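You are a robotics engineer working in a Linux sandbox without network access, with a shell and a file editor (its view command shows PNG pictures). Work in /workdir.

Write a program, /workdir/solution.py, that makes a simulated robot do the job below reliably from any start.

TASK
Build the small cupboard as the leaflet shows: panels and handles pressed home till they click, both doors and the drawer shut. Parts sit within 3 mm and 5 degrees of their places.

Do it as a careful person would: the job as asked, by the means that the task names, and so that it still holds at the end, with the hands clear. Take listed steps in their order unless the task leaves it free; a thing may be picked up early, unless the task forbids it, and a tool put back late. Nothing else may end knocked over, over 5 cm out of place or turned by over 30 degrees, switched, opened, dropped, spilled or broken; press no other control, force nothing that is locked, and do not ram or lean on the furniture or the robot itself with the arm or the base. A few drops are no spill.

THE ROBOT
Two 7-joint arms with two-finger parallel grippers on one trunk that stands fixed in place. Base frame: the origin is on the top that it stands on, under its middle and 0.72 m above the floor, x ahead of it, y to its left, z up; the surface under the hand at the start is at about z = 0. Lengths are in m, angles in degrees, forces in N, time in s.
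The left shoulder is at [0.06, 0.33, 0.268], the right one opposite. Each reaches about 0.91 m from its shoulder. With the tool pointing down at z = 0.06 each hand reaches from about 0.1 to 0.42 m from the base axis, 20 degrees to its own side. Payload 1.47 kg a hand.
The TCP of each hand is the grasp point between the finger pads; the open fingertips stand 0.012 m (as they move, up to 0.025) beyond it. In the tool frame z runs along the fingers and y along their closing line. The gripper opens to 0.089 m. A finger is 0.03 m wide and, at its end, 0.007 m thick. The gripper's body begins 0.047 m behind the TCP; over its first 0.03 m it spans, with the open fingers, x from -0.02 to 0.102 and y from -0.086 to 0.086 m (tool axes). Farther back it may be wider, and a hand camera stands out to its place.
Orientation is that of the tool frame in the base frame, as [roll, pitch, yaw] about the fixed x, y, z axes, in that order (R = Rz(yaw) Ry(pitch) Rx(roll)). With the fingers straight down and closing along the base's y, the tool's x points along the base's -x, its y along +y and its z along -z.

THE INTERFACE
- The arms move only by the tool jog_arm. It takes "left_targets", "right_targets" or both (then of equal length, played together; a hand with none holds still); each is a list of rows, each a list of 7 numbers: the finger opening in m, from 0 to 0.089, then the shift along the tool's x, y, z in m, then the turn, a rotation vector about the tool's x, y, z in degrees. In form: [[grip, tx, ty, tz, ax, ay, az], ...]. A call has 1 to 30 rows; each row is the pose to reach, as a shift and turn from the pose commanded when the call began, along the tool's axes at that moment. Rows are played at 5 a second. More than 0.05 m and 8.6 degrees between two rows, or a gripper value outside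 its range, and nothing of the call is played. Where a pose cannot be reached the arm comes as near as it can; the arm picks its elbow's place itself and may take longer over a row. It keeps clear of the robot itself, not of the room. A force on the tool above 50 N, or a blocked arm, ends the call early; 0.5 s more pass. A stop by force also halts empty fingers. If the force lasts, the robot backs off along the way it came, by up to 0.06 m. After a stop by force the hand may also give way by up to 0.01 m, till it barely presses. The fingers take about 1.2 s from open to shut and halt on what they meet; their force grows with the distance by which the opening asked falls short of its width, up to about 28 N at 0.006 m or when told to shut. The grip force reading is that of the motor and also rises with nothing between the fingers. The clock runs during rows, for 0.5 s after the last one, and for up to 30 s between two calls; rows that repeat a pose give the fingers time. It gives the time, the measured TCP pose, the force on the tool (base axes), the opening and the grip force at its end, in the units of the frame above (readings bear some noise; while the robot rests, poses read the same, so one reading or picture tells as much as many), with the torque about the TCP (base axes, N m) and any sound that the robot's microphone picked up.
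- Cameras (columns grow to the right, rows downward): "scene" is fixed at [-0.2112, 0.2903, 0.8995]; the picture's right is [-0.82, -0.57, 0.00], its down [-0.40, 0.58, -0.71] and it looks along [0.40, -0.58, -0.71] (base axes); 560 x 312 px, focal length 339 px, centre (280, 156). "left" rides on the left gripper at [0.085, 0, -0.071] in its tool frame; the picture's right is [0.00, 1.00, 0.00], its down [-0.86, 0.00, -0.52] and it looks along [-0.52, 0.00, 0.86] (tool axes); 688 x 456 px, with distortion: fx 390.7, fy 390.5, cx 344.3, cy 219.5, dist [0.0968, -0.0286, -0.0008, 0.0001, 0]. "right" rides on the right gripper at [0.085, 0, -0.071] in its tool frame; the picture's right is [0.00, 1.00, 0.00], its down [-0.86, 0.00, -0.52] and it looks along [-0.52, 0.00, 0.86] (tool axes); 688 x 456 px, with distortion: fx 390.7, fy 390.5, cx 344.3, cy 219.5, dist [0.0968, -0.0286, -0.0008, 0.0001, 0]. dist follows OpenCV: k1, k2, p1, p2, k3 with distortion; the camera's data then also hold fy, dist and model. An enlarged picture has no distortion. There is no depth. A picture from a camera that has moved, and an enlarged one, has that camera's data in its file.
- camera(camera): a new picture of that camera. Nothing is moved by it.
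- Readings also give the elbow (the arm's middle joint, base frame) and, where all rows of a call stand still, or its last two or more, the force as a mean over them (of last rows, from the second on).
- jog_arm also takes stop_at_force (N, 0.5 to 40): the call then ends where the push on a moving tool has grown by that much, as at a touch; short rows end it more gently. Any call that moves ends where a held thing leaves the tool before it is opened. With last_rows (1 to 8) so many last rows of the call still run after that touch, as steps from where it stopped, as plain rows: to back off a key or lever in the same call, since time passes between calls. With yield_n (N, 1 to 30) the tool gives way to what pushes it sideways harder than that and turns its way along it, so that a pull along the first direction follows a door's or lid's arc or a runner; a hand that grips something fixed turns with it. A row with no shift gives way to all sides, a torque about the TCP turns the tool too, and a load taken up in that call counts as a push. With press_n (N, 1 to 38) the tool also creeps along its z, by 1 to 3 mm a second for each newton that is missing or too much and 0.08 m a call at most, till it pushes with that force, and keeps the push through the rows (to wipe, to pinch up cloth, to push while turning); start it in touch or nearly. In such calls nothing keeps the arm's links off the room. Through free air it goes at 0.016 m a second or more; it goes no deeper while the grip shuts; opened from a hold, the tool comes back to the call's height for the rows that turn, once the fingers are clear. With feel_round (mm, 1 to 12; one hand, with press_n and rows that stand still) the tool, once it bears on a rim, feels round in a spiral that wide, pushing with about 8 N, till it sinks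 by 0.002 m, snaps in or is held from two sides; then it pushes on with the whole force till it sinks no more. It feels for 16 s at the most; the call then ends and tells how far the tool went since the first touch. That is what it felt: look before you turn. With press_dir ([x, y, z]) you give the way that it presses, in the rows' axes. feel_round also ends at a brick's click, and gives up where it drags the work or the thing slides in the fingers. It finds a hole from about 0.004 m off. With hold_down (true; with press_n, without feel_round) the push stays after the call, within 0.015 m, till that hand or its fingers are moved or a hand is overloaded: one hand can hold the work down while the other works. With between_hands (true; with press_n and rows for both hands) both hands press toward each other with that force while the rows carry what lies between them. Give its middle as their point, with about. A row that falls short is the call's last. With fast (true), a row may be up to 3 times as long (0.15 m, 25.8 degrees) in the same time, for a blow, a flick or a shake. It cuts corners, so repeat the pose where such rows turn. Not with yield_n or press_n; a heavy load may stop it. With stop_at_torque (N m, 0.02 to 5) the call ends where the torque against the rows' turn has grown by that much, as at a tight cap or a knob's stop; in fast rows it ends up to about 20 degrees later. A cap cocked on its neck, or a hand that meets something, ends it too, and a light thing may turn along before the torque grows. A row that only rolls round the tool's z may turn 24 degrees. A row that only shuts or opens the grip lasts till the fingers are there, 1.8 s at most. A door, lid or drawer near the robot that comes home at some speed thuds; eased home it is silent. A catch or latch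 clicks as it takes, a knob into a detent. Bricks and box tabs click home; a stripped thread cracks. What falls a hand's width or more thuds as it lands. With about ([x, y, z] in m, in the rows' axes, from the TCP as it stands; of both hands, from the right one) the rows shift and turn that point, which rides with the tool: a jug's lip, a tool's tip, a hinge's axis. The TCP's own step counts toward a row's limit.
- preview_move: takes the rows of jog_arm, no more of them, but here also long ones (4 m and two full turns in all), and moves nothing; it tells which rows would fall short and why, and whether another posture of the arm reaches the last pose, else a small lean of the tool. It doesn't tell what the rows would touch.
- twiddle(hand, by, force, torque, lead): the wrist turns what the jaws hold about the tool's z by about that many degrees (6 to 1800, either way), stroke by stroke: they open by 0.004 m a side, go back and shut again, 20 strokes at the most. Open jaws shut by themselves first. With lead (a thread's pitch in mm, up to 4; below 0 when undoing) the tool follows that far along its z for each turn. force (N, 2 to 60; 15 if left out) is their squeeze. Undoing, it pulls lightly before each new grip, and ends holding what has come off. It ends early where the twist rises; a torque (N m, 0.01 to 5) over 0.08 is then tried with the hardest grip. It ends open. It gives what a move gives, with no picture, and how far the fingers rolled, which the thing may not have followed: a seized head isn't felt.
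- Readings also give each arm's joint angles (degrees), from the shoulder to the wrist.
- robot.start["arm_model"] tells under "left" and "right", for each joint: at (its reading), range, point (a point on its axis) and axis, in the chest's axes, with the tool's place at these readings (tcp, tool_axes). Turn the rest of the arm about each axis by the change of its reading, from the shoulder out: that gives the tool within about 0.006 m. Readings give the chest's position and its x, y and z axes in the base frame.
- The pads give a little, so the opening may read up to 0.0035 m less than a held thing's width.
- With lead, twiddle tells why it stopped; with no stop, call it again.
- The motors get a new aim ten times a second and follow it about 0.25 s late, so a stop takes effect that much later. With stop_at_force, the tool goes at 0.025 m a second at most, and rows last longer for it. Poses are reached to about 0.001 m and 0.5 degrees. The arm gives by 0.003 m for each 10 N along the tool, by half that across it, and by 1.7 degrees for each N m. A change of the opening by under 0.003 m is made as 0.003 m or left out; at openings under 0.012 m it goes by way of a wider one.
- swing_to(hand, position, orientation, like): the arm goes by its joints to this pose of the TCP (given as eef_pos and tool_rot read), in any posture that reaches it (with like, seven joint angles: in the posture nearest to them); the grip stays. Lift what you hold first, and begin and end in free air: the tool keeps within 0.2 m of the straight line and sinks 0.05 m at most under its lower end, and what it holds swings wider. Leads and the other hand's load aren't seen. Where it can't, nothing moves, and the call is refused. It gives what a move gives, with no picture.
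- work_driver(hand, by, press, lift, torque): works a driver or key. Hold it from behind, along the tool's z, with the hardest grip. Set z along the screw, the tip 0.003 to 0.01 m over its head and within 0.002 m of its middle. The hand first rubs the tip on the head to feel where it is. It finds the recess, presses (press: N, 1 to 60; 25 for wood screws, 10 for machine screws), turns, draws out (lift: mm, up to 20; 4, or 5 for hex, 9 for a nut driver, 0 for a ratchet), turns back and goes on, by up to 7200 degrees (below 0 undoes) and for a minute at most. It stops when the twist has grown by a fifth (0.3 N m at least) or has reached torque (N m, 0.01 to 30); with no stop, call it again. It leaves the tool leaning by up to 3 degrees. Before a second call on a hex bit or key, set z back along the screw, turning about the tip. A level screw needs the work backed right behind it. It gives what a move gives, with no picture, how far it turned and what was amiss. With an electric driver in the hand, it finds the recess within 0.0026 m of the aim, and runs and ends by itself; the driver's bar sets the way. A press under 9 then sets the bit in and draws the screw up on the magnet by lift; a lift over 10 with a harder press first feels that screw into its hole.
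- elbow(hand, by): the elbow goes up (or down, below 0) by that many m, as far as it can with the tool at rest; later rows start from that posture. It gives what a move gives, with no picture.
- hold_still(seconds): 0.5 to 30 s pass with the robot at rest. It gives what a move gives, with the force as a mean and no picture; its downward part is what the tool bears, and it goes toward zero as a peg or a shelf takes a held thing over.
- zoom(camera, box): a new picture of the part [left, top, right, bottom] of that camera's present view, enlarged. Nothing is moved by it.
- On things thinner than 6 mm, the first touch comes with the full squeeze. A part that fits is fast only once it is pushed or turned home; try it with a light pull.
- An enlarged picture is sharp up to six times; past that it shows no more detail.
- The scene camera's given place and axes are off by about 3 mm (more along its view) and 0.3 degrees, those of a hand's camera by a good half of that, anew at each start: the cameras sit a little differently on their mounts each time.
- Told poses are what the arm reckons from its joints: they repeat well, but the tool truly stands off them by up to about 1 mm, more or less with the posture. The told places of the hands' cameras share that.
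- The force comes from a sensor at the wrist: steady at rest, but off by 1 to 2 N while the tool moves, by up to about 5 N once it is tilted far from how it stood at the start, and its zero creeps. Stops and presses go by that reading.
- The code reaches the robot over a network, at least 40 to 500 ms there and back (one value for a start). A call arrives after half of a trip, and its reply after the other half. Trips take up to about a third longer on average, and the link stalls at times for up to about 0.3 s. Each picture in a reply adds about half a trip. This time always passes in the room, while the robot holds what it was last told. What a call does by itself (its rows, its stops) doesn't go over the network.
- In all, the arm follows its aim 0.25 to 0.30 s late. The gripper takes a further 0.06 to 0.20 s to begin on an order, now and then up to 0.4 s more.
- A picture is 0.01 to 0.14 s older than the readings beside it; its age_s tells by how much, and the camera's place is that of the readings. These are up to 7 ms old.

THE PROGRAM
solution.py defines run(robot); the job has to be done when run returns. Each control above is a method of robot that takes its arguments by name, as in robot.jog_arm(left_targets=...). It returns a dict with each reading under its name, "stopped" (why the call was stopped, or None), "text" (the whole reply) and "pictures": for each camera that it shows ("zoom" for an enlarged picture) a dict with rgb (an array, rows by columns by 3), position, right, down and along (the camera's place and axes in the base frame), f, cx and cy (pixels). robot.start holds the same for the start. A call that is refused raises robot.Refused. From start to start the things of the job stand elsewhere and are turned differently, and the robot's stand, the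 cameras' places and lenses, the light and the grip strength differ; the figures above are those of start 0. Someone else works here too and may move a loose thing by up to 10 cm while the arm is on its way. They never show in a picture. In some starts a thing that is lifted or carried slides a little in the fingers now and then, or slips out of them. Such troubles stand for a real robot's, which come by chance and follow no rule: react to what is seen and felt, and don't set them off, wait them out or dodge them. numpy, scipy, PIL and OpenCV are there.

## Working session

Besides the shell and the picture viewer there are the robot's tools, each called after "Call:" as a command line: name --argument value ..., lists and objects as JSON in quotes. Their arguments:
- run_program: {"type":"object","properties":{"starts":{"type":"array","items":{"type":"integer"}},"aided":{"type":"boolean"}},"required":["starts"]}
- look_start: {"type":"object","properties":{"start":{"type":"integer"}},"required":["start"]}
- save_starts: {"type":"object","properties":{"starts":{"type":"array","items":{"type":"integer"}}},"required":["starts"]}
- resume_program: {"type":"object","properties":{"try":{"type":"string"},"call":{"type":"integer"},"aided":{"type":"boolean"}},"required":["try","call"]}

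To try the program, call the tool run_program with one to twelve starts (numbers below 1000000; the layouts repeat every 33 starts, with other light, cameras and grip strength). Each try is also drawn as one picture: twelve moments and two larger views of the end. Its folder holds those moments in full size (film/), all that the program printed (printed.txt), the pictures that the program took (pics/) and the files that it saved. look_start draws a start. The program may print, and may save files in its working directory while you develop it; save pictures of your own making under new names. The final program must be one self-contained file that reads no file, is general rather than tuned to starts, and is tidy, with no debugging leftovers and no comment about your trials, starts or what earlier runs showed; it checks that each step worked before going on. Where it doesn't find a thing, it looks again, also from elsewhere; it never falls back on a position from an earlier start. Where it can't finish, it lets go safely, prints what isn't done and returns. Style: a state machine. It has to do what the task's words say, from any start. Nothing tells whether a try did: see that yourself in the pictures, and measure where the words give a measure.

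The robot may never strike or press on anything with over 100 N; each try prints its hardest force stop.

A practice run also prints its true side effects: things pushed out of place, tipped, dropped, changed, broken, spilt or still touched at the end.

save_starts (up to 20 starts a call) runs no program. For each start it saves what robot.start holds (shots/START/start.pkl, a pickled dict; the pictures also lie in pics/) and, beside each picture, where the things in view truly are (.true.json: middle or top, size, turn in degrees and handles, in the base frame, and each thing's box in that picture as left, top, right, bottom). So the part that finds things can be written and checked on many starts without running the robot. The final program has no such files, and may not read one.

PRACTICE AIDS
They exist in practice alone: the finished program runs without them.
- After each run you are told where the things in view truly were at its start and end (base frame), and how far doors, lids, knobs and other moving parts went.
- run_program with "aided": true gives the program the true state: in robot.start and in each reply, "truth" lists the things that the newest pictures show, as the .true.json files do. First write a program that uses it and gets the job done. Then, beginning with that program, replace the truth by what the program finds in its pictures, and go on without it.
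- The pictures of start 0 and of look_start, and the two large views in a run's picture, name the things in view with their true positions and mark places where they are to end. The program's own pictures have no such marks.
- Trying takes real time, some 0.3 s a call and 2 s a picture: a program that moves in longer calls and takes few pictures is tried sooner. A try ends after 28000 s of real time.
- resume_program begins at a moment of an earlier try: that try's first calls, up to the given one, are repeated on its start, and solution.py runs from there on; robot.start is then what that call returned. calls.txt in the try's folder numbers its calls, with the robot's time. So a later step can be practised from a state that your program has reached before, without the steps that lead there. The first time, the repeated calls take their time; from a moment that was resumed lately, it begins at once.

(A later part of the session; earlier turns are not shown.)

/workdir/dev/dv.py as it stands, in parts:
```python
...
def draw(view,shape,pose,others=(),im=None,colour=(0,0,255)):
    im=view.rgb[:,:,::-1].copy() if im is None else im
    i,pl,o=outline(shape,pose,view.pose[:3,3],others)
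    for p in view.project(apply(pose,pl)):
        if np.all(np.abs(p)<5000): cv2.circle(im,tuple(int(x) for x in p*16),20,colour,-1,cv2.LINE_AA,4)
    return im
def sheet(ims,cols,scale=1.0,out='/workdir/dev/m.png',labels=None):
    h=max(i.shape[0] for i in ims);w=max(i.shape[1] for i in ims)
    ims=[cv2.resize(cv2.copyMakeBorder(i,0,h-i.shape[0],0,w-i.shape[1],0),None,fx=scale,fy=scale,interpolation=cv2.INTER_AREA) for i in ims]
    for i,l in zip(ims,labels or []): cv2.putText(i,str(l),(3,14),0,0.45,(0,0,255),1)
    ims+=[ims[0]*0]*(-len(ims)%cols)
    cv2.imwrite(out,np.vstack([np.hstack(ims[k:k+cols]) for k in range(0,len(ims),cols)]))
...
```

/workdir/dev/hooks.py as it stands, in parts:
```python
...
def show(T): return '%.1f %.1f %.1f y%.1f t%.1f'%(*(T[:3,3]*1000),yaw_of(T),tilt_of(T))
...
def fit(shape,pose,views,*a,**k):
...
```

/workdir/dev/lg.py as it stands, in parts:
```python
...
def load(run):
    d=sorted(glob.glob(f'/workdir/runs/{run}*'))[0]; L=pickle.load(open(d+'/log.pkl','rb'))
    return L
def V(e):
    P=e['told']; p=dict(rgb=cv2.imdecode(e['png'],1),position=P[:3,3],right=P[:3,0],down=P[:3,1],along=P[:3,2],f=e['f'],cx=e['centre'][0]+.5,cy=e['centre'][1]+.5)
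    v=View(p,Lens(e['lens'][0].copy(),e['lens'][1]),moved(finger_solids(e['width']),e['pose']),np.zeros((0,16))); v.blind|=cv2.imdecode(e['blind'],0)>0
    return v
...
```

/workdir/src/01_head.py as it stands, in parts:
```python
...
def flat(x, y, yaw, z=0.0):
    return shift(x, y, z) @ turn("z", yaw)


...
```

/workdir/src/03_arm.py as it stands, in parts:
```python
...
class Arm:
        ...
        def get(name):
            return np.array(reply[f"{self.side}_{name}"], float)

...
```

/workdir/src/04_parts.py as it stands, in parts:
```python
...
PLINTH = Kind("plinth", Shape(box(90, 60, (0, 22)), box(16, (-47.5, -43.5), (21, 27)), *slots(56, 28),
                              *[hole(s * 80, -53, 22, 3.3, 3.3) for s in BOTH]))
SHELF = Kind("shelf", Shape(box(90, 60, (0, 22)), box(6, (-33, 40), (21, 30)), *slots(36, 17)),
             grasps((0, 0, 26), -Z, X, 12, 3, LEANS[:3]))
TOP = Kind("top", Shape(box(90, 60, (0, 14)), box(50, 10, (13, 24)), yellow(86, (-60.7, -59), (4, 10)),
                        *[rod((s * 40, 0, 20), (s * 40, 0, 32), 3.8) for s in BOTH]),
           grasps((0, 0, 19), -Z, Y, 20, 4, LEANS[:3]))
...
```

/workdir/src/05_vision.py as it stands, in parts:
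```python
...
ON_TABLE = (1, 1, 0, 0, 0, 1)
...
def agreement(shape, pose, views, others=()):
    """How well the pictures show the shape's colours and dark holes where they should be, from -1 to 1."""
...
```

```bash
cd /workdir; cat src/08_plan.py src/09_build.py
```

```text
# ---------------------------------------------------------------- the leaflet's steps, and which hand takes what

def mm(x=0.0, y=0.0, z=0.0):
    return shift(x * MM, y * MM, z * MM)


@dataclass(eq=False)
class Step:
    """A part's seat in the cupboard, the way to it (shifts in the cupboard's axes), the hardest push
    that it may need, and the points of the part on which fingertips can press it home."""
    kind: Kind
    seat: np.ndarray
    way: tuple
    push: float = 0.0
    spots: tuple = ()


def steps_of_leaflet():
    def panels(back, side, z, top):
        spots = [(0, 0, top + 8)]
        return [Step(back, mm(0, 52, z), (mm(z=35), mm(z=14)), 32, spots)] + [
            Step(side, mm(82 * s, 0, z) @ turn("z", 90), (mm(0, -7, top + 30), mm(0, -7, 14), mm(z=14)), 32, spots)
            for s in BOTH]

    return [*panels(TALL_BACK, TALL_SIDE, 22, 100),
            *[Step(kind, mm(43 * s, -53, 22), (mm(3 * s, -7, 130), mm(3 * s, -7, 14), mm(z=14)))
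              for kind, s in zip((LEFT_DOOR, RIGHT_DOOR), BOTH)],
            *[Step(CLIP, mm(25.75 * s, -53, 102.4), (mm(z=50), mm(z=26)), 32, [(0, 0, 18)]) for s in BOTH],
            Step(SHELF, mm(z=122), (mm(z=35), mm(z=14)), 42, [(0, 30, 30), (-75, 0, 22), (75, 0, 22)]),
            *panels(LOW_BACK, LOW_SIDE, 144, 55),
            Step(TOP, mm(z=199), (mm(z=35), mm(z=14)), 42, [(0, 45, 14), (-72, 0, 14), (72, 0, 14)]),
            Step(HANDLE, mm(z=223), (mm(z=35), mm(z=14)), 25, [(0, 0, 40), (-30, 0, 40), (30, 0, 40)]),
            Step(DRAWER, mm(0, -95, 144), (mm(0, -88, 25), mm(0, -80, 1.5)))]


@dataclass
class Move:
    """One carry: of what, by which arm and grasp, from which posture to which, and to where."""
    thing: Thing
    arm: Arm
    grasp: Grasp
    taking: np.ndarray
    putting: np.ndarray
    goal: np.ndarray
    cost: float
    final: bool = False


LOW = (mm(z=8),)


class Planner(Sight):
    """Chooses arms and grasps, and places to set a part down where it has to be taken anew."""

    def holds(self, thing, pose, way=(mm(z=60),)):
        """The arms and grasps that can take or leave a thing at a pose, each with its cost and posture."""
        result = {}
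        for arm in self.arms:
            obstacles = self.obstacles(arm, [thing], planning=True)
            if clearance(moved(thing.kind.shape.solids, way[0] @ pose), obstacles) < 5 * MM:
                continue
            for index, grasp in enumerate(thing.kind.grasps):
                tool, hand = pose @ grasp.tool, hand_solids(grasp.opening)
                poses = [tool, tool @ mm(z=-25), tool @ mm(z=-50), *[T @ tool for T in way[::-1]]]
                solids = moved(hand, poses)
                if lowest(solids) > 0.5 * MM and clearance(solids, obstacles) > 0.5 * MM:
                    chain = self.follow(arm, [tool, *poses[2:]], hand, obstacles)
                    if chain:
                        result[arm, index] = (grasp.cost + max(map(strain, chain)), chain[0])
        return result

    def layovers(self, thing):
        """Poses in which a part can be left for a while: in a free pocket, or on bare table."""
        taken = [other.pocket for other in self.standing([thing]) if other.pocket is not None]
        poses = [self.insert.pose @ pocket @ twin for kind, pocket in POCKETS for twin in (np.eye(4), *HALF_TURN)
                 if kind is thing.kind and not any(pocket is other for other in taken)]
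        if thing.kind is HANDLE and self.cupboard.kind.shape.bounds[1, 2] > 0.2:
            poses += [self.cupboard.pose @ turn("z", yaw) @ mm(0, 74 if yaw % 180 else 44, 213) @ twin
                      for yaw in (0, 90, 180, 270) for twin in HANDLE.twins]
        grid, bare = self.bare
        radius = np.linalg.norm(np.ptp(thing.kind.shape.bounds, axis=0)) / 2
        spots = grid[cv2.distanceTransform(np.pad(bare[1:-1, 1:-1], 1), cv2.DIST_L2, 5) * CELL > radius]
        spots = spots[distances(spots, np.vstack([t.solids for t in self.standing([thing])])).min(1) > radius + 0.01]
        reaches = [np.linalg.norm(spots[:, :2] - arm.shoulder[:2], axis=1) for arm in self.arms]
        for index in {np.argmin(cost) for cost in (*[abs(r - 0.38) for r in reaches], np.maximum(*reaches)) if len(cost)}:
            for rest, yaw in product(thing.kind.rests(), range(0, 360, 45)):
                poses.append(flat(*spots[index, :2], yaw) @ frame(-apply(rest, thing.kind.shape.middle) * [1, 1, 0]) @ rest)
        return poses

    def seats(self, thing, step):
        """The ways of holding a part at its seat, for each of the turns that leave it the same."""
        axes = frame(rotation=self.cupboard.pose[:3, :3])
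        way = [axes @ T @ inverse(axes) for T in step.way]
        poses = [self.cupboard.pose @ step.seat @ twin for twin in thing.kind.twins]
        return [(pose, self.holds(thing, pose, way)) for pose in poses]

    def cheapest(self, thing, holds, targets):
        """The easiest carry from a set of holds to one of the (pose, holds) targets, or None."""
        moves = [Move(thing, arm, thing.kind.grasps[index], joints, there[arm, index][1], pose,
                      cost + there[arm, index][0] + 0.2 * (arm is not self.cupboard.seen_by))
                 for pose, there in targets for (arm, index), (cost, joints) in holds.items() if (arm, index) in there]
        return min(moves, key=lambda move: move.cost, default=None)

    def plan(self, thing, step):
        """The next carry that brings a part towards its seat."""
        here, targets, stations = self.holds(thing, thing.pose), self.seats(thing, step), []
        if not any(holds for _, holds in targets):
            return self.make_way(thing, step)
        for hops in range(4):
            if move := self.cheapest(thing, here, targets):
                return replace(move, final=hops == 0)
            stations = stations or [(pose, self.holds(thing, pose)) for pose in self.layovers(thing)]
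            targets = [(pose, {key: (cost + move.cost, joints) for key, (cost, joints) in holds.items()})
                       for pose, holds in stations if (move := self.cheapest(thing, holds, targets))]
        raise Trouble(f"no hand can bring the {thing.kind.name} to its seat")

    def make_way(self, thing, step):
        """The smallest move of the cupboard after which a hand can get at the seat with ease."""
        cupboard, start = self.cupboard, self.cupboard.pose
        here, obstacles = self.holds(cupboard, start, LOW), self.obstacles(self.left, [cupboard], planning=True)
        changes = product((0, -0.04, 0.04, -0.08, 0.08), (0, -0.04, 0.04, -0.08, 0.08), (0, -25, 25, -55, 55, -90, 90))
        try:
            for x, y, yaw in sorted(changes, key=lambda change: np.hypot(*change[:2]) / 0.04 + abs(change[2]) / 30)[1:]:
                cupboard.pose = shift(x, y) @ start @ turn("z", yaw)
                way = [mm(z=10) @ T for T in line(start, cupboard.pose, 0.01)]
                if (clearance(moved(cupboard.kind.shape.solids, way), obstacles) > 4 * MM
                        and any(cost < 1.5 for _, holds in self.seats(thing, step) for cost, _ in holds.values())
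                        and (move := self.cheapest(cupboard, here, [(cupboard.pose, self.holds(cupboard, cupboard.pose, LOW))]))):
                    return move
        finally:
            cupboard.pose = start
        raise Trouble(f"no hand can get at the seat of the {thing.kind.name}")


def assembly(members):
    """The cupboard as far as it is built. It can be lifted by the parts that are snapped into it."""
    holds = [replace(grasp, tool=seat @ grasp.tool) for kind, seat in members
             if kind not in (LEFT_DOOR, RIGHT_DOOR, CLIP, DRAWER) for grasp in kind.grasps if grasp.tool[2, 2] < -0.8]
    return Kind("cupboard", joined(members), holds)


# ---------------------------------------------------------------- handling the parts

class Hands(Planner):
    """Takes, puts down and presses."""

    def take(self, move):
        """Looks at the thing from above its grasp, grips it and lifts it clear."""
        thing, arm, grasp = move.thing, move.arm, move.grasp
        arm.grip(grasp.opening)
        for _ in range(2):
            expected = thing.pose
            self.approach(arm, thing, grasp, move.taking)
            if not self.observe(thing, arm):
                self.find(thing)
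                raise Trouble(f"the {thing.kind.name} was not where it had been")
            if gap(expected, thing.pose)[0] < 6 * MM:
                break
        tool = thing.pose @ grasp.tool
        above = thing.corners[:, 2].max() + 8 * MM - lowest(moved(arm.hand(), tool))
        near = tool @ shift(z=-np.clip(above / max(-tool[2, 2], 0.5), 0.015, 0.05))
        arm.settle(near)
        if arm.feel(frame((arm.aim - near)[:3, 3]) @ tool, 4, 4 * MM) and gap(arm.pose, tool)[0] > 2.5 * MM:
            arm.slide(near)
            raise Trouble(f"something is in the way of the fingers at the {thing.kind.name}")
        arm.grip(0)
        if abs(arm.width - grasp.width) > 3 * MM:
            arm.grip(grasp.opening)
            arm.slide(near)
            raise Trouble(f"the fingers missed the {thing.kind.name}")
        off = inverse(arm.pose) @ tool
        seat = shift(off[0, 3], 0, off[2, 3]) @ turn("y", np.degrees(rotation_vector(off)[1])) @ inverse(grasp.tool)
        arm.load = Load(thing, grasp, seat, thing.pose)
        if thing is self.cupboard:
            arm.slide(LOW[0] @ arm.aim, 2 * MM)
        else:
            way = thing.pose[:3, 2] if thing.pocket is not None else UP
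            arm.slide(frame(way * 0.035) @ arm.aim, 8 * MM)
        thing.pocket = None

    def approach(self, arm, thing, grasp, joints):
        """Goes to where the camera sees the thing well, backed off from the grasp."""
        tool, hand = thing.pose @ grasp.tool, arm.hand()
        size = np.ptp(apply(inverse(tool), thing.corners)[:, :2], axis=0).min()
        obstacles = self.obstacles(arm, planning=True)
        for back in (0.085 + 0.7 * size, 0.085, 0.05):
            pose = tool @ shift(z=-back)
            chain = self.follow(arm, [tool, tool @ shift(z=-back / 2), pose], hand, obstacles, joints)
            if chain and clearance(moved(hand, pose), obstacles) > 5 * MM:
                return self.travel(arm, pose, chain[-1])
        raise Trouble(f"the {arm.side} arm cannot get at the {thing.kind.name}")

    def check_grip(self, arm):
        """Measures how the load sits in the fingers now."""
        load = arm.load
        shape, pose = load.thing.kind.shape, arm.pose @ load.seat
        view = self.view(arm, apply(pose, shape.corners))
        found, share = fit(shape, pose, [view], (), (0.3, 0, 0.3, 0, 0.5, 0), arm.pose @ mm(z=12))

    def let_go(self, arm):
        """Opens the fingers and backs off."""
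        load, arm.load = arm.load, None
        load.thing.pose, load.thing.seen_by = arm.pose @ load.seat, None
        arm.grip(load.grasp.opening)
        arm.slide(arm.aim @ mm(z=-50), 10 * MM)

    def put_down(self, arm, goal, joints):
        """Sets the load down on the table, in a pocket or on the cupboard."""
        thing = arm.load.thing
        if thing is self.cupboard:
            arm.slide(LOW[0] @ goal @ inverse(arm.load.seat), 8 * MM)
        else:
            self.travel(arm, mm(z=50) @ goal @ inverse(arm.load.seat), joints)
            self.check_grip(arm)
        tool = goal @ inverse(arm.load.seat)
        arm.settle(mm(z=8) @ tool)
        arm.feel(mm(z=-12) @ arm.aim, 2.5)
        self.let_go(arm)
        thing.pose = shift(*(thing.pose - goal)[:2, 3]) @ goal
        thing.pocket = next((pocket for kind, pocket in POCKETS if kind is thing.kind
                             and gap(self.insert.pose @ pocket, goal)[0] < 0.01), None)

    def press(self, arm, way, most, rest):
        """Pushes ever harder till it clicks, keeps the push straight, and eases it again. `rest` is what
        the force read before the touch."""
        start = arm.pose
        for force in np.linspace(most / 5, most, 5):
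            if "snap" in arm.heard or gap(arm.pose, start)[0] > 12 * MM:
                break
            missing = -way * force - (arm.force - rest)
            arm.slide(frame(-arm.give((missing + way * (missing @ way)) / 2)) @ arm.aim, MM)
        arm.slide(frame(arm.give(arm.force - rest)) @ arm.aim)
        return "snap" in arm.heard

    def poke(self, tools, way, most, run=8 * MM):
        """Presses with shut fingers from the best of these poses, and tells whether it clicked."""
        hand, offers = hand_solids(0), []
        for arm, tool in product(self.arms, tools):
            obstacles, poses = self.obstacles(arm, planning=True), [frame(-way * d) @ tool for d in (0.012, 0.004, -run)]
            if clearance(moved(hand, poses[:2]), obstacles) > MM and (chain := self.follow(arm, poses, hand, obstacles)):
                effort = strain(chain[0]) + np.abs(chain[0] - arm.joints).max() / 200 + (arm is not self.cupboard.seen_by)
                offers.append((effort, arm, poses, chain[0]))
        if not offers:
            raise Trouble("no hand can get there to press")
        _, arm, (start, _, end), joints = min(offers, key=lambda offer: offer[0])
        arm.grip(0)
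        self.travel(arm, start, joints)
        arm.settle(start)
        rest, arm.heard = arm.force, []
        clicked = (arm.feel(end, 4) and self.press(arm, way, most, rest)) or "snap" in arm.heard
        arm.slide(frame(-way * 0.012) @ arm.aim)
        return clicked


def fingertip(point, yaws, leans=(0,)):
    """Poses in which the shut fingers point down at a frame's origin."""
    return [point @ turn("z", yaw) @ DOWN @ turn("x", lean) @ shift(z=-fingertips(0)) for yaw in yaws for lean in leans]


# ---------------------------------------------------------------- the state machine

class Builder(Hands):
    """Each state is a method that does its part of the work and gives the next state."""

    def __init__(self, robot):
        super().__init__(robot)
        self.steps = steps_of_leaflet()
        self.members = [(PLINTH, np.eye(4))]
        self.move = None
        self.troubles = 0

    def run(self):
        state = self.look_around
        while state:
            try:
                state = state()
            except Trouble as trouble:
                print(f"Trouble: {trouble}.")
                self.troubles += 1
                state = self.recover if self.troubles < 8 else None

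    @property
    def step(self):
        return self.steps[0]

    def look_around(self):
        for attempt in range(3):
            if not (missing := self.survey(attempt)):
                return self.choose
        print("Not found:", ", ".join(missing))
        return None

    def choose(self):
        if not self.steps:
            return self.finish
        things = [thing for thing in self.things if thing.kind is self.step.kind]
        seat = (self.cupboard.pose @ self.step.seat)[:3, 3]
        thing = min(things, key=lambda t: (not t.lost, t.pocket is not None, np.linalg.norm(t.middle - seat)))
        if thing.lost:
            self.find(thing)
        self.move = self.plan(thing, self.step)
        return self.measure

    def measure(self):
        arm = self.move.arm
        self.calibrate(arm)
        if self.move.final and self.cupboard.seen_by is not arm:
            self.inspect(self.cupboard, arm)
        return self.fetch

    def fetch(self):
        move = self.move
        self.twin = inverse(self.cupboard.pose @ self.step.seat) @ move.goal
        self.twin = min(move.thing.kind.twins, key=lambda twin: gap(twin, self.twin)[1])
        self.take(move)
        self.check_grip(move.arm)
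        return self.bring if move.final else self.lay_over

    def lay_over(self):
        self.put_down(self.move.arm, self.move.goal, self.move.putting)
        return self.choose

    def tool_at(self, offset, base=None):
        """The tool's pose that holds the part at its seat, moved by `offset` in the cupboard's axes."""
        base = self.cupboard.pose if base is None else base
        return base @ offset @ self.step.seat @ self.twin @ inverse(self.move.arm.load.seat)

    def height(self):
        """How far the part in the hand stands above its seat."""
        arm = self.move.arm
        return (inverse(self.cupboard.pose @ self.step.seat) @ arm.pose @ arm.load.seat)[2, 3]

    def bring(self):
        arm = self.move.arm
        self.travel(arm, self.tool_at(self.step.way[0]), self.move.putting)
        self.check_grip(arm)
        for offset in self.step.way[1:]:
            arm.slide(self.tool_at(offset), 0.02)
        self.observe(self.cupboard, arm)
        return {CLIP: self.fit_clip, DRAWER: self.slide_drawer}.get(self.step.kind, self.insert_part)

    def insert_part(self):
        arm, step = self.move.arm, self.step
        for x, y in ((0, 0), (1.5, 0), (-1.5, 0), (0, 1.5), (0, -1.5)):
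            arm.settle(self.tool_at(mm(x, y, 12)))
            rest, arm.heard = arm.force, []
            arm.feel(mm(z=-16) @ arm.aim, 4)
            if self.height() < 4 * MM:
                self.clicked = step.push and self.press(arm, -UP, step.push, rest)
                self.let_go(arm)
                return self.press_home
        raise Trouble(f"the {step.kind.name} does not go into its seat")

    def measure_member(self, index, view, freedom, axes):
        kind, seat = self.members[index]
        others = [(k.shape, self.cupboard.pose @ T) for i, (k, T) in enumerate(self.members) if i != index]
        pose = self.cupboard.pose @ seat
        return fit(kind.shape, pose, [view], others + self.blockers(self.cupboard), freedom, pose @ axes)

    def fit_clip(self):
        arm, step = self.move.arm, self.step
        side = np.sign(step.seat[0, 3])
        index = [kind for kind, _ in self.members].index(RIGHT_DOOR if side > 0 else LEFT_DOOR)
        kind, seat = self.members[index]
        view = self.view(arm, apply(self.cupboard.pose @ seat, kind.shape.corners))
        door, share = self.measure_member(index, view, (0.1, 0.05, 0, 0.2, 0, 0.5), mm(37 * side))
        base = door @ inverse(seat)
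        pivot = step.seat @ mm(18 * side, 0, 13)

        def tipped(x, z, angle):
            return self.tool_at(mm(x * side, 0, z) @ pivot @ turn("y", angle * side) @ inverse(pivot), base)

        arm.settle(tipped(-2, 22, 8))
        rest, arm.heard = arm.force, []
        if arm.feel(tipped(-2, 2.5, 8), 3):
            raise Trouble("the door handle does not slip over its door")
        arm.jog([tipped(*row) for row in ((-1, 2.5, 8), (0.3, 2.5, 8), (1.5, 2.5, 8), (1.5, 2.5, 6), (1.5, 2.5, 4),
                                          (1, 2.5, 2), (0.5, 2.5, 0), (0, 2.5, 0), (0, 2.5, 0))], stop_at_force=8)
        arm.feel(tipped(0, -2, 0), 4)
        if self.height() > 3.5 * MM:
            raise Trouble("the door handle does not go into its notch")
        self.clicked = self.press(arm, -UP, step.push, rest)
        self.let_go(arm)
        return self.press_home

    def slide_drawer(self):
        arm = self.move.arm
        arm.settle(self.tool_at(self.step.way[-1]))
        if arm.feel(self.tool_at(mm(z=1)), 6, 5 * MM):
            raise Trouble("the drawer does not go in")
        self.let_go(arm)
        thing = self.move.thing
        pull = self.cupboard.pose @ self.step.seat @ mm(0, -19.5 - 15.5, 18)
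        self.poke(fingertip(pull, (90, -90)), self.cupboard.pose[:3, 1], 12, 45 * MM)
        self.step.seat = mm(0, -57.5, 144)
        self.clicked = True
        return self.check

    def press_home(self):
        step = self.step
        self.move.thing.pose = self.cupboard.pose @ step.seat
        for spot in step.spots:
            if not self.clicked:
                self.clicked = self.poke(fingertip(self.move.thing.pose @ mm(*spot), (0, 90, 180, 270)), -UP, step.push)
        return self.check

    def check(self):
        self.things.remove(self.move.thing)
        self.members.append((self.step.kind, self.step.seat))
        self.cupboard.kind = assembly(self.members)
        print(f"The {self.step.kind.name} is in.", self.clicked)
        self.steps.pop(0)
        self.troubles = 0
        self.inspect(self.cupboard, self.move.arm)
        return self.choose

    def recover(self):
        for arm in self.arms:
            if arm.load:
                arm.slide(mm(z=30) @ arm.aim)
                self.put_down(arm, arm.load.origin, self.move.taking)
        return self.choose

    def finish(self):
        for arm in self.arms:
            self.park(arm)


def run(robot):
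    Builder(robot).run()
```

```bash
cd /workdir; cat dev/hooks.py dev/lg.py dev/dv.py dev/mk.sh dev/sv.py; cat runs/016_start40/printed.txt | head -80; nproc; free -g
```

```text
# ======== dev hooks
import pickle, time, sys, traceback
np.set_printoptions(precision=1,suppress=True,linewidth=200)
LOG=[]; CLOCK=[0]; TRUTH=[None]; VERB=[1]
def show(T): return '%.1f %.1f %.1f y%.1f t%.1f'%(*(T[:3,3]*1000),yaw_of(T),tilt_of(T))
def d6(T): return '%s %s'%(T[:3,3]*1000,np.degrees(rotation_vector(T)))
class Spy:
    def __init__(s,r): s.r=r; s.start=r.start; s.Refused=r.Refused; s.n=0
    def __getattr__(s,name):
        def f(**k):
            try: x=getattr(s.r,name)(**k)
            except s.r.Refused as e: print('   REFUSED',name,str(e)[:200]); raise
            s.n+=1; CLOCK[0]=x.get('clock',CLOCK[0]); CLOCK[1:]=[s.n]
            if x.get('truth'): TRUTH[0]=x['truth']
            return x
        return f
_call=Arm._call
def call(s,control,**k):
    try: _call(s,control,**k)
    finally:
        who=[f.name for f in traceback.extract_stack() if f.name in('press','feel','insert_part','fit_clip','slide_drawer','poke','put_down')]
        if who or s.stopped or s.heard and s.heard is not getattr(s,'_h',None):
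            print('   #%d %s %s z%.1f off%s F%s w%.1f %s %s'%(CLOCK[1],s.side[0],who[-1] if who else control,s.pose[2,3]*1000,(s.pose-s.aim)[:3,3]*1000,s.force,s.width*1000,(s.stopped or '')[:60],s.heard or '')); s._h=s.heard if s.heard else None
        elif gap(s.pose,s.aim)[0]>.003 and control=='jog_arm' and 0: print('   short',d6(inverse(s.aim)@s.pose))
Arm._call=call
_view=World.view
def view(s,arm,points=None):
    v=_view(s,arm,points); v.n=len(LOG); who=[f.name for f in traceback.extract_stack()][-3:-1]
    LOG.append(dict(n=v.n,call=CLOCK[1],who=who,side=arm.side,pose=arm.pose,width=arm.width,png=cv2.imencode('.png',v.rgb)[1],told=v.told,f=v.focal,centre=v.centre,blind=cv2.imencode('.png',np.uint8(v.blind))[1],lens=(arm.lens.mount.copy(),arm.lens.balance),truth=TRUTH[0],
        load=arm.load and (arm.load.thing.kind.name,arm.load.seat),things=[(t.kind.name,t.pose) for t in s.standing()],members=[(k.name,T) for k,T in s.members],fits=[]))
    return v
World.view=view
_fit=fit
def fit(shape,pose,views,*a,**k):
    T,q=_fit(shape,pose,views,*a,**k); who=traceback.extract_stack()[-2].name
    if who=='<listcomp>': who=traceback.extract_stack()[-3].name
    if who not in('candidates','map_room'):
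        LOG[views[-1].n]['fits'].append((T,q,pose))
        if who=='check_grip':
            tool=LOG[views[-1].n]['pose']; print('  v%d grip %s q%.2f'%(views[-1].n,d6(inverse(tool)@T@inverse(pose)@tool),q))
        elif who!='observe': print('  v%d %s %s q%.2f'%(views[-1].n,who,d6(inverse(pose)@T),q),views[0].lens.mount*1000 if k.get('calibrate') else '')
    return T,q
_observe=Sight.observe
def observe(s,thing,arm):
    old=thing.pose; r=_observe(s,thing,arm); T,q,_=max(LOG[-1]['fits'],key=lambda f:f[1])
    print('  v%d observe %s %s q%.2f %s'%(len(LOG)-1,thing.kind.name,d6(inverse(old)@T),q,'' if r else 'NOT SEEN')); return r
Sight.observe=observe
_cand=Sight.candidates
def candidates(s,kinds,views,*a,**k):
    r=_cand(s,kinds,views,*a,**k); print('  v%d cand'%views[-1].n,' | '.join('%.2f %s %.0f,%.0f,%.0f'%(m,t.kind.name[:6],*t.pose[:2,3]*1000,yaw_of(t.pose))+('t%.0f'%tilt_of(t.pose) if tilt_of(t.pose)>1 else '') for m,t in r[:5])); return r
Sight.candidates=candidates
_plan=Planner.plan
def plan(s,thing,step):
    m=_plan(s,thing,step); print('#%d t%.0f PLAN %s %s g%d cost %.1f final %s q %s -> %s'%(CLOCK[1],CLOCK[0],m.thing.kind.name,m.arm.side,[g is m.grasp for g in m.thing.kind.grasps].index(True),m.cost,m.final,np.int32(m.taking),np.int32(m.putting))); return m
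Planner.plan=plan
_height=Builder.height
def height(s): h=_height(s); print('   height %.1f'%(h*1000)); return h
Builder.height=height
_run=run
def run(robot):
    t=time.time(); c=time.process_time()
    try: _run(Spy(robot))
    except Exception: traceback.print_exc(file=sys.stdout)
    finally:
        pickle.dump(LOG,open('log.pkl','wb')); print('END calls',CLOCK[1],'clock %.0f real %.0f cpu %.0f views %d'%(CLOCK[0],time.time()-t,time.process_time()-c,len(LOG)))
exec(open('/workdir/dev/dv.py').read())
KINDS={k.name:k for k in list(globals().values()) if isinstance(k,Kind)}
def d6(T): return '%s %s'%(T[:3,3]*1000,np.degrees(rotation_vector(T)))
def load(run):
    d=sorted(glob.glob(f'/workdir/runs/{run}*'))[0]; L=pickle.load(open(d+'/log.pkl','rb'))
    return L
def V(e):
    P=e['told']; p=dict(rgb=cv2.imdecode(e['png'],1),position=P[:3,3],right=P[:3,0],down=P[:3,1],along=P[:3,2],f=e['f'],cx=e['centre'][0]+.5,cy=e['centre'][1]+.5)
    v=View(p,Lens(e['lens'][0].copy(),e['lens'][1]),moved(finger_solids(e['width']),e['pose']),np.zeros((0,16))); v.blind|=cv2.imdecode(e['blind'],0)>0
    return v
def cup(e):
    return next(T for n,T in e['things'] if n in('cupboard','plinth')), [(KINDS[n],T) for n,T in e['members']]
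def pic(e,over=True):
    v=V(e); im=v.rgb[:,:,::-1].copy()
    if over:
        for n,T in e['things']:
            sh=joined(cup(e)[1]) if n=='cupboard' else KINDS[n].shape
            if n not in('leaflet','insert'): draw(v,sh,T,im=im,colour=(255,128,0))
        if e['load']: draw(v,joined([(KINDS[n],T) for n,T in e['members']]) if e['load'][0]=='cupboard' else KINDS[e['load'][0]].shape,e['pose']@e['load'][1],im=im)
    return im
if __name__=='__main__' and len(sys.argv)>2:
    L=load(sys.argv[1]); idx=[int(a) for a in sys.argv[4:]]
    sheet([pic(L[abs(i)],i>=0) for i in idx],int(sys.argv[2]),float(sys.argv[3]),labels=['%d %s'%(i,L[abs(i)]['who'][-1]) for i in idx])
import sys,pickle,glob,json,time; sys.path.insert(0,'/workdir/dev')
for f in sorted(glob.glob('/workdir/src/[0-9]*.py')): exec(open(f).read())
from mont import mont
np.set_printoptions(precision=2,suppress=True,linewidth=170)
class FakeRobot:
    class Refused(Exception): pass
    def __init__(s,start): s.start=pickle.load(open(f'/workdir/shots/{start}/start.pkl','rb'))
def draw(view,shape,pose,others=(),im=None,colour=(0,0,255)):
    im=view.rgb[:,:,::-1].copy() if im is None else im
    i,pl,o=outline(shape,pose,view.pose[:3,3],others)
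    for p in view.project(apply(pose,pl)):
        if np.all(np.abs(p)<5000): cv2.circle(im,tuple(int(x) for x in p*16),20,colour,-1,cv2.LINE_AA,4)
    return im
def sheet(ims,cols,scale=1.0,out='/workdir/dev/m.png',labels=None):
    h=max(i.shape[0] for i in ims);w=max(i.shape[1] for i in ims)
    ims=[cv2.resize(cv2.copyMakeBorder(i,0,h-i.shape[0],0,w-i.shape[1],0),None,fx=scale,fy=scale,interpolation=cv2.INTER_AREA) for i in ims]
    for i,l in zip(ims,labels or []): cv2.putText(i,str(l),(3,14),0,0.45,(0,0,255),1)
    ims+=[ims[0]*0]*(-len(ims)%cols)
    cv2.imwrite(out,np.vstack([np.hstack(ims[k:k+cols]) for k in range(0,len(ims),cols)]))
def tpose(t,z=0): return flat(t['centre'][0],t['centre'][1],t['yaw'],z)
def show(T): return '%.2f %.2f %.2f yaw %.2f tilt %.2f'%(*(T[:3,3]*1000),yaw_of(T),tilt_of(T))
def shapefit(build,par,pose,views,iters=(2,1,0.7,0.5),others=(),prior=0.03):
    keys=list(par);x=np.r_[np.zeros(3),[par[k] for k in keys]];x0=x.copy()
    P=lambda x: flat(pose[0,3]+x[0]*MM,pose[1,3]+x[1]*MM,x[2])@shift(-pose[0,3],-pose[1,3])@pose
    for reach in iters:
        sh=build(**dict(zip(keys,x[3:])));T=P(x)
        D=[]
        for k in range(len(keys)):
            for eps in (1e-3,-1e-3):
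                y=x[3:].copy();y[k]+=eps;s2=build(**dict(zip(keys,y)))
                if len(s2.point)==len(sh.point): break
            D.append(((s2.point-sh.point)/eps,(s2.radius-sh.radius)/eps))
        E=[]
        for v in views:
            idx,pl,out=outline(sh,T,v.pose[:3,3],others)
            e=find_edges(v,sh,T,reach*MM,others)
            j=np.array([np.argmin(np.linalg.norm(pl-p,axis=1)) for p in e[0]],int)
            E.append((e,np.array([d[0][idx[j]]+d[1][idx[j]][:,None]*out[j] for d in D])))
        xb=x.copy()
        def mis(x): return np.concatenate([np.sum((v.project(apply(P(x),e[0]+np.tensordot(x[3:]-xb[3:],d,1)))-e[1])*e[2],1) for v,(e,d) in zip(views,E)])/MM
        x=least_squares(lambda x:np.r_[mis(x),prior*(x-x0)],x,loss='cauchy',f_scale=0.3*reach).x
    m=mis(x);print({k:round(float(a),2) for k,a in zip(keys,x[3:])},'| pose',show(P(x)),'| mad %.2f in %.2f'%(np.median(np.abs(m)),np.mean(np.abs(m)<0.5)))
    return build(**dict(zip(keys,x[3:]))),P(x)
#!/bin/bash
# mk.sh [extra dev files] : dev build ; mk.sh final : clean build
cd /workdir
if [ "$1" = final ]; then cat src/0*.py > solution.py; else cat src/0*.py dev/hooks.py "$@" > solution.py; fi
python -m py_compile solution.py && rm -rf __pycache__ && wc -l solution.py
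exec(open('/workdir/dev/dv.py').read())
from layouts import truth
def mkview(p,lens,opening=0.0):
    p=dict(p)
    if np.ndim(p['rgb'])<3: p['rgb']=cv2.imdecode(p['rgb'],1)
    told=frame(p["position"], np.array([p[k] for k in ("right", "down", "along")]).T)
    return View(p,lens,moved(finger_solids(opening),told@inverse(CAMERA)),np.zeros((0,16)))
def survey(d):
    LS={'left':Lens(),'right':Lens()}
    return [mkview(p,LS[side]) for side,az,p,t in pickle.load(open(d+'/survey.pkl','rb'))]
DIRS=sorted(glob.glob('/workdir/runs/015_*'))
  v4 cand 0.74 rack 365,337,-97 | 0.38 rack 365,338,83
  v4 cand 0.56 drawer 630,-335,84 | 0.26 drawer 527,-325,-96 | 0.23 drawer 367,-131,-15 | 0.20 drawer 394,-31,165
  v4 cand 0.93 carryi 178,-349,114t97 | 0.74 carryi 179,-349,-140t97 | 0.49 carryi 213,-311,114 | 0.49 carryi 213,-311,-66 | 0.30 carryi 175,-364,39t97
  v4 cand 0.72 door h 475,-262,-67 | 0.62 door h 376,-438,-155 | 0.52 door h 465,-259,24 | 0.48 door h 470,-274,-165 | 0.47 door h 366,-434,115
  v4 cand 0.82 board 172,-119,175 | 0.82 board 172,-119,-5 | 0.79 board 279,108,-7 | 0.79 board 279,108,173 | 0.71 board 392,-92,165
  v5 cand 0.80 top 171,-118,-5 | 0.71 shelf 172,-115,175 | 0.54 shelf 172,-115,-5 | 0.46 top 171,-118,175 | 0.44 plinth 172,-119,175
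  v6 cand 0.77 plinth 275,106,173 | 0.56 plinth 275,107,-7 | 0.47 shelf 275,106,174 | 0.45 shelf 276,107,-7
  v7 cand 0.30 shelf 388,-80,-15 | 0.28 shelf 388,-80,165
  v8 cand 0.20 shelf 284,795,-89 | 0.20 shelf 284,795,91
  v13 cand 0.70 board 393,-89,165 | 0.70 board 393,-89,-15 | 0.42 board 305,777,171 | 0.42 board 305,777,-9 | 0.34 board 395,-88,30
  v14 cand 0.33 shelf 393,-81,-15 | 0.31 shelf 393,-81,165
  v19 cand 0.70 board 392,-86,165 | 0.70 board 392,-86,-15 | 0.61 board 309,826,4 | 0.61 board 309,826,-176 | 0.52 board 335,793,89
  v20 cand 0.30 shelf 388,-80,-15 | 0.28 shelf 388,-80,165
  v21 cand 0.24 shelf 286,789,-91 | 0.23 shelf 286,789,89
Not found: shelf
END calls 76 clock 168 real 270 cpu 40 views 22
2
               total        used        free      shared  buff/cache   available
Mem:               3           0           3           0           0           3
Swap:              0           0           0
```

```bash
cd /workdir; cat > dev/t14.py <<'E'
exec(open('/workdir/dev/lg.py').read().split("if __name__")[0])
from layouts import truth
L=load('016')
for t in L[5]['truth']: print(t['name'] if 'name' in t else t, t.get('centre'),t.get('yaw'))
ims=[]
for i,k,T in ((5,SHELF,flat(.172,-.118,175)),(6,PLINTH,flat(.275,.106,173)),(7,TOP,flat(.392,-.086,165))):
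    v=V(L[i])
    for fr in (ON_TABLE,(1,1,.1,.05,.05,1)):
        P,q=fit(k.shape,T,[v],reaches=(5,2.5,1.2),freedom=fr)
        print(i,show(P),q,agreement(k.shape,P,[v]))
    ims.append(draw(v,k.shape,P))
sheet(ims,2,0.9)
E
python dev/t14.py
```

```text
small cupboard plinth [0.279, 0.104, 0.014] 173.0
left small pink door [0.371, 0.396, 0.065] -97.0
right small pink door [0.357, 0.273, 0.065] -97.0
small drawer [0.586, -0.331, 0.027] 84.0
tall back panel [0.473, 0.322, 0.066] -97.0
tall side panel [0.426, 0.39, 0.066] 173.0
tall side panel [0.411, 0.266, 0.066] 173.0
door handle [0.467, -0.264, 0.009] -69.0
door handle [0.371, -0.429, 0.009] -155.0
small cupboard shelf [0.174, -0.118, 0.015] 175.0
low back panel [0.309, 0.341, 0.044] -97.0
low side panel [0.262, 0.409, 0.044] 173.0
low side panel [0.247, 0.286, 0.044] 173.0
small cupboard top [0.392, -0.09, 0.016] -15.0
carrying handle [0.197, -0.338, 0.008] 115.0
5 171.72 -115.67 0.00 yaw 174.73 tilt 0.00 0.5410447761194029 0.7003234561894888
5 170.95 -119.55 -4.70 yaw 174.97 tilt 0.70 0.9888059701492538 0.9309498861207973
6 275.43 105.90 0.00 yaw 172.69 tilt 0.00 0.5924657534246576 0.8072839955681844
6 274.79 102.80 -3.83 yaw 172.73 tilt 0.70 0.9417808219178082 0.902073661619724
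7 388.82 -89.01 0.00 yaw 165.19 tilt 0.00 0.39195979899497485 -0.09314504265785217
7 388.01 -89.96 -4.07 yaw 165.17 tilt 0.56 0.7788944723618091 -0.008474469184875488
```

View /workdir/dev/m.png

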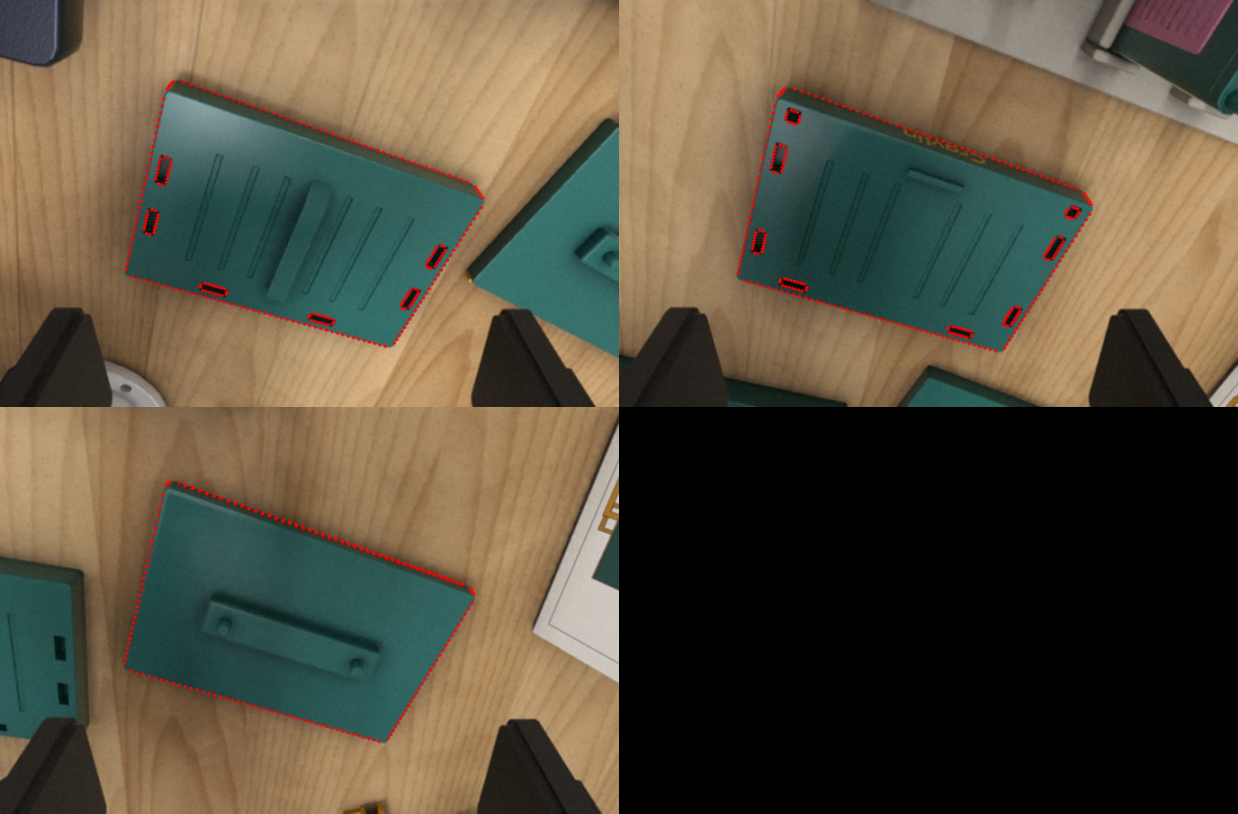

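```bash
cd /workdir; for d in runs/014* runs/015* runs/016*; do echo $d $(stat -c %y $d/printed.txt | cut -c12-19) $(tail -1 $d/calls.txt | cut -c1-80); done; head -40 runs/016_start40/calls.txt | cut -c1-150; ls runs/016_start40 runs/016_start40/pics | head -30; du -sh runs; df -h /workdir | tail -1
```

```text
runs/014_start35 08:59:29 11 18.4 s zoom
runs/014_start37 08:59:27 11 17.6 s zoom
runs/015_start33 09:00:40 13 21.0 s zoom
runs/015_start34 09:01:19 13 20.3 s zoom
runs/015_start36 09:00:56 13 19.4 s zoom
runs/015_start38 09:00:59 13 21.8 s zoom
runs/015_start39 09:01:10 13 24.9 s zoom
runs/015_start42 09:01:16 13 19.1 s zoom
runs/015_start44 09:01:20 13 18.8 s zoom
runs/015_start46 09:00:53 13 20.6 s zoom
runs/015_start49 09:00:38 13 19.1 s zoom
runs/015_start51 09:00:59 13 19.5 s zoom
runs/015_start53 09:00:40 13 20.7 s zoom
runs/015_start61 09:00:39 13 24.2 s zoom
runs/016_start40 09:47:09 76 168.3 s zoom
1 2.2 s jog_arm
2 4.8 s swing_to
3 7.9 s swing_to
4 10.2 s swing_to
5 12.4 s swing_to
6 12.5 s zoom
7 14.6 s swing_to
8 14.7 s zoom
9 17.8 s jog_arm
10 20.7 s swing_to
11 23.6 s swing_to
12 25.7 s swing_to
13 27.7 s swing_to
14 27.8 s zoom
15 29.7 s swing_to
16 29.8 s zoom
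17 31.7 s swing_to
18 31.8 s zoom
19 59.0 s jog_arm
20 61.3 s swing_to
21 63.3 s swing_to
22 63.4 s zoom
23 66.5 s swing_to
24 66.6 s zoom
25 69.0 s swing_to
26 69.1 s zoom
27 72.7 s jog_arm
28 75.8 s swing_to
29 78.9 s swing_to
30 80.8 s swing_to
31 80.9 s zoom
32 84.1 s jog_arm
33 86.4 s swing_to
34 86.5 s zoom
35 88.5 s swing_to
36 88.6 s zoom
37 91.0 s jog_arm
38 93.2 s swing_to
39 95.5 s swing_to
40 97.8 s swing_to
runs/016_start40:
calls.txt
film
film.png
log.pkl
pics
printed.txt
solution.py

runs/016_start40/pics:
000_left.json
000_left.png
000_right.json
000_right.png
000_scene.json
000_scene.png
007_zoom.json
007_zoom.png
010_zoom.json
010_zoom.png
018_zoom.json
018_zoom.png
020_zoom.json
020_zoom.png
023_zoom.json
023_zoom.png
028_zoom.json
028_zoom.png
031_zoom.json
031_zoom.png
333M	runs
/dev/vda        252G  1.9G   80G   3% /
```

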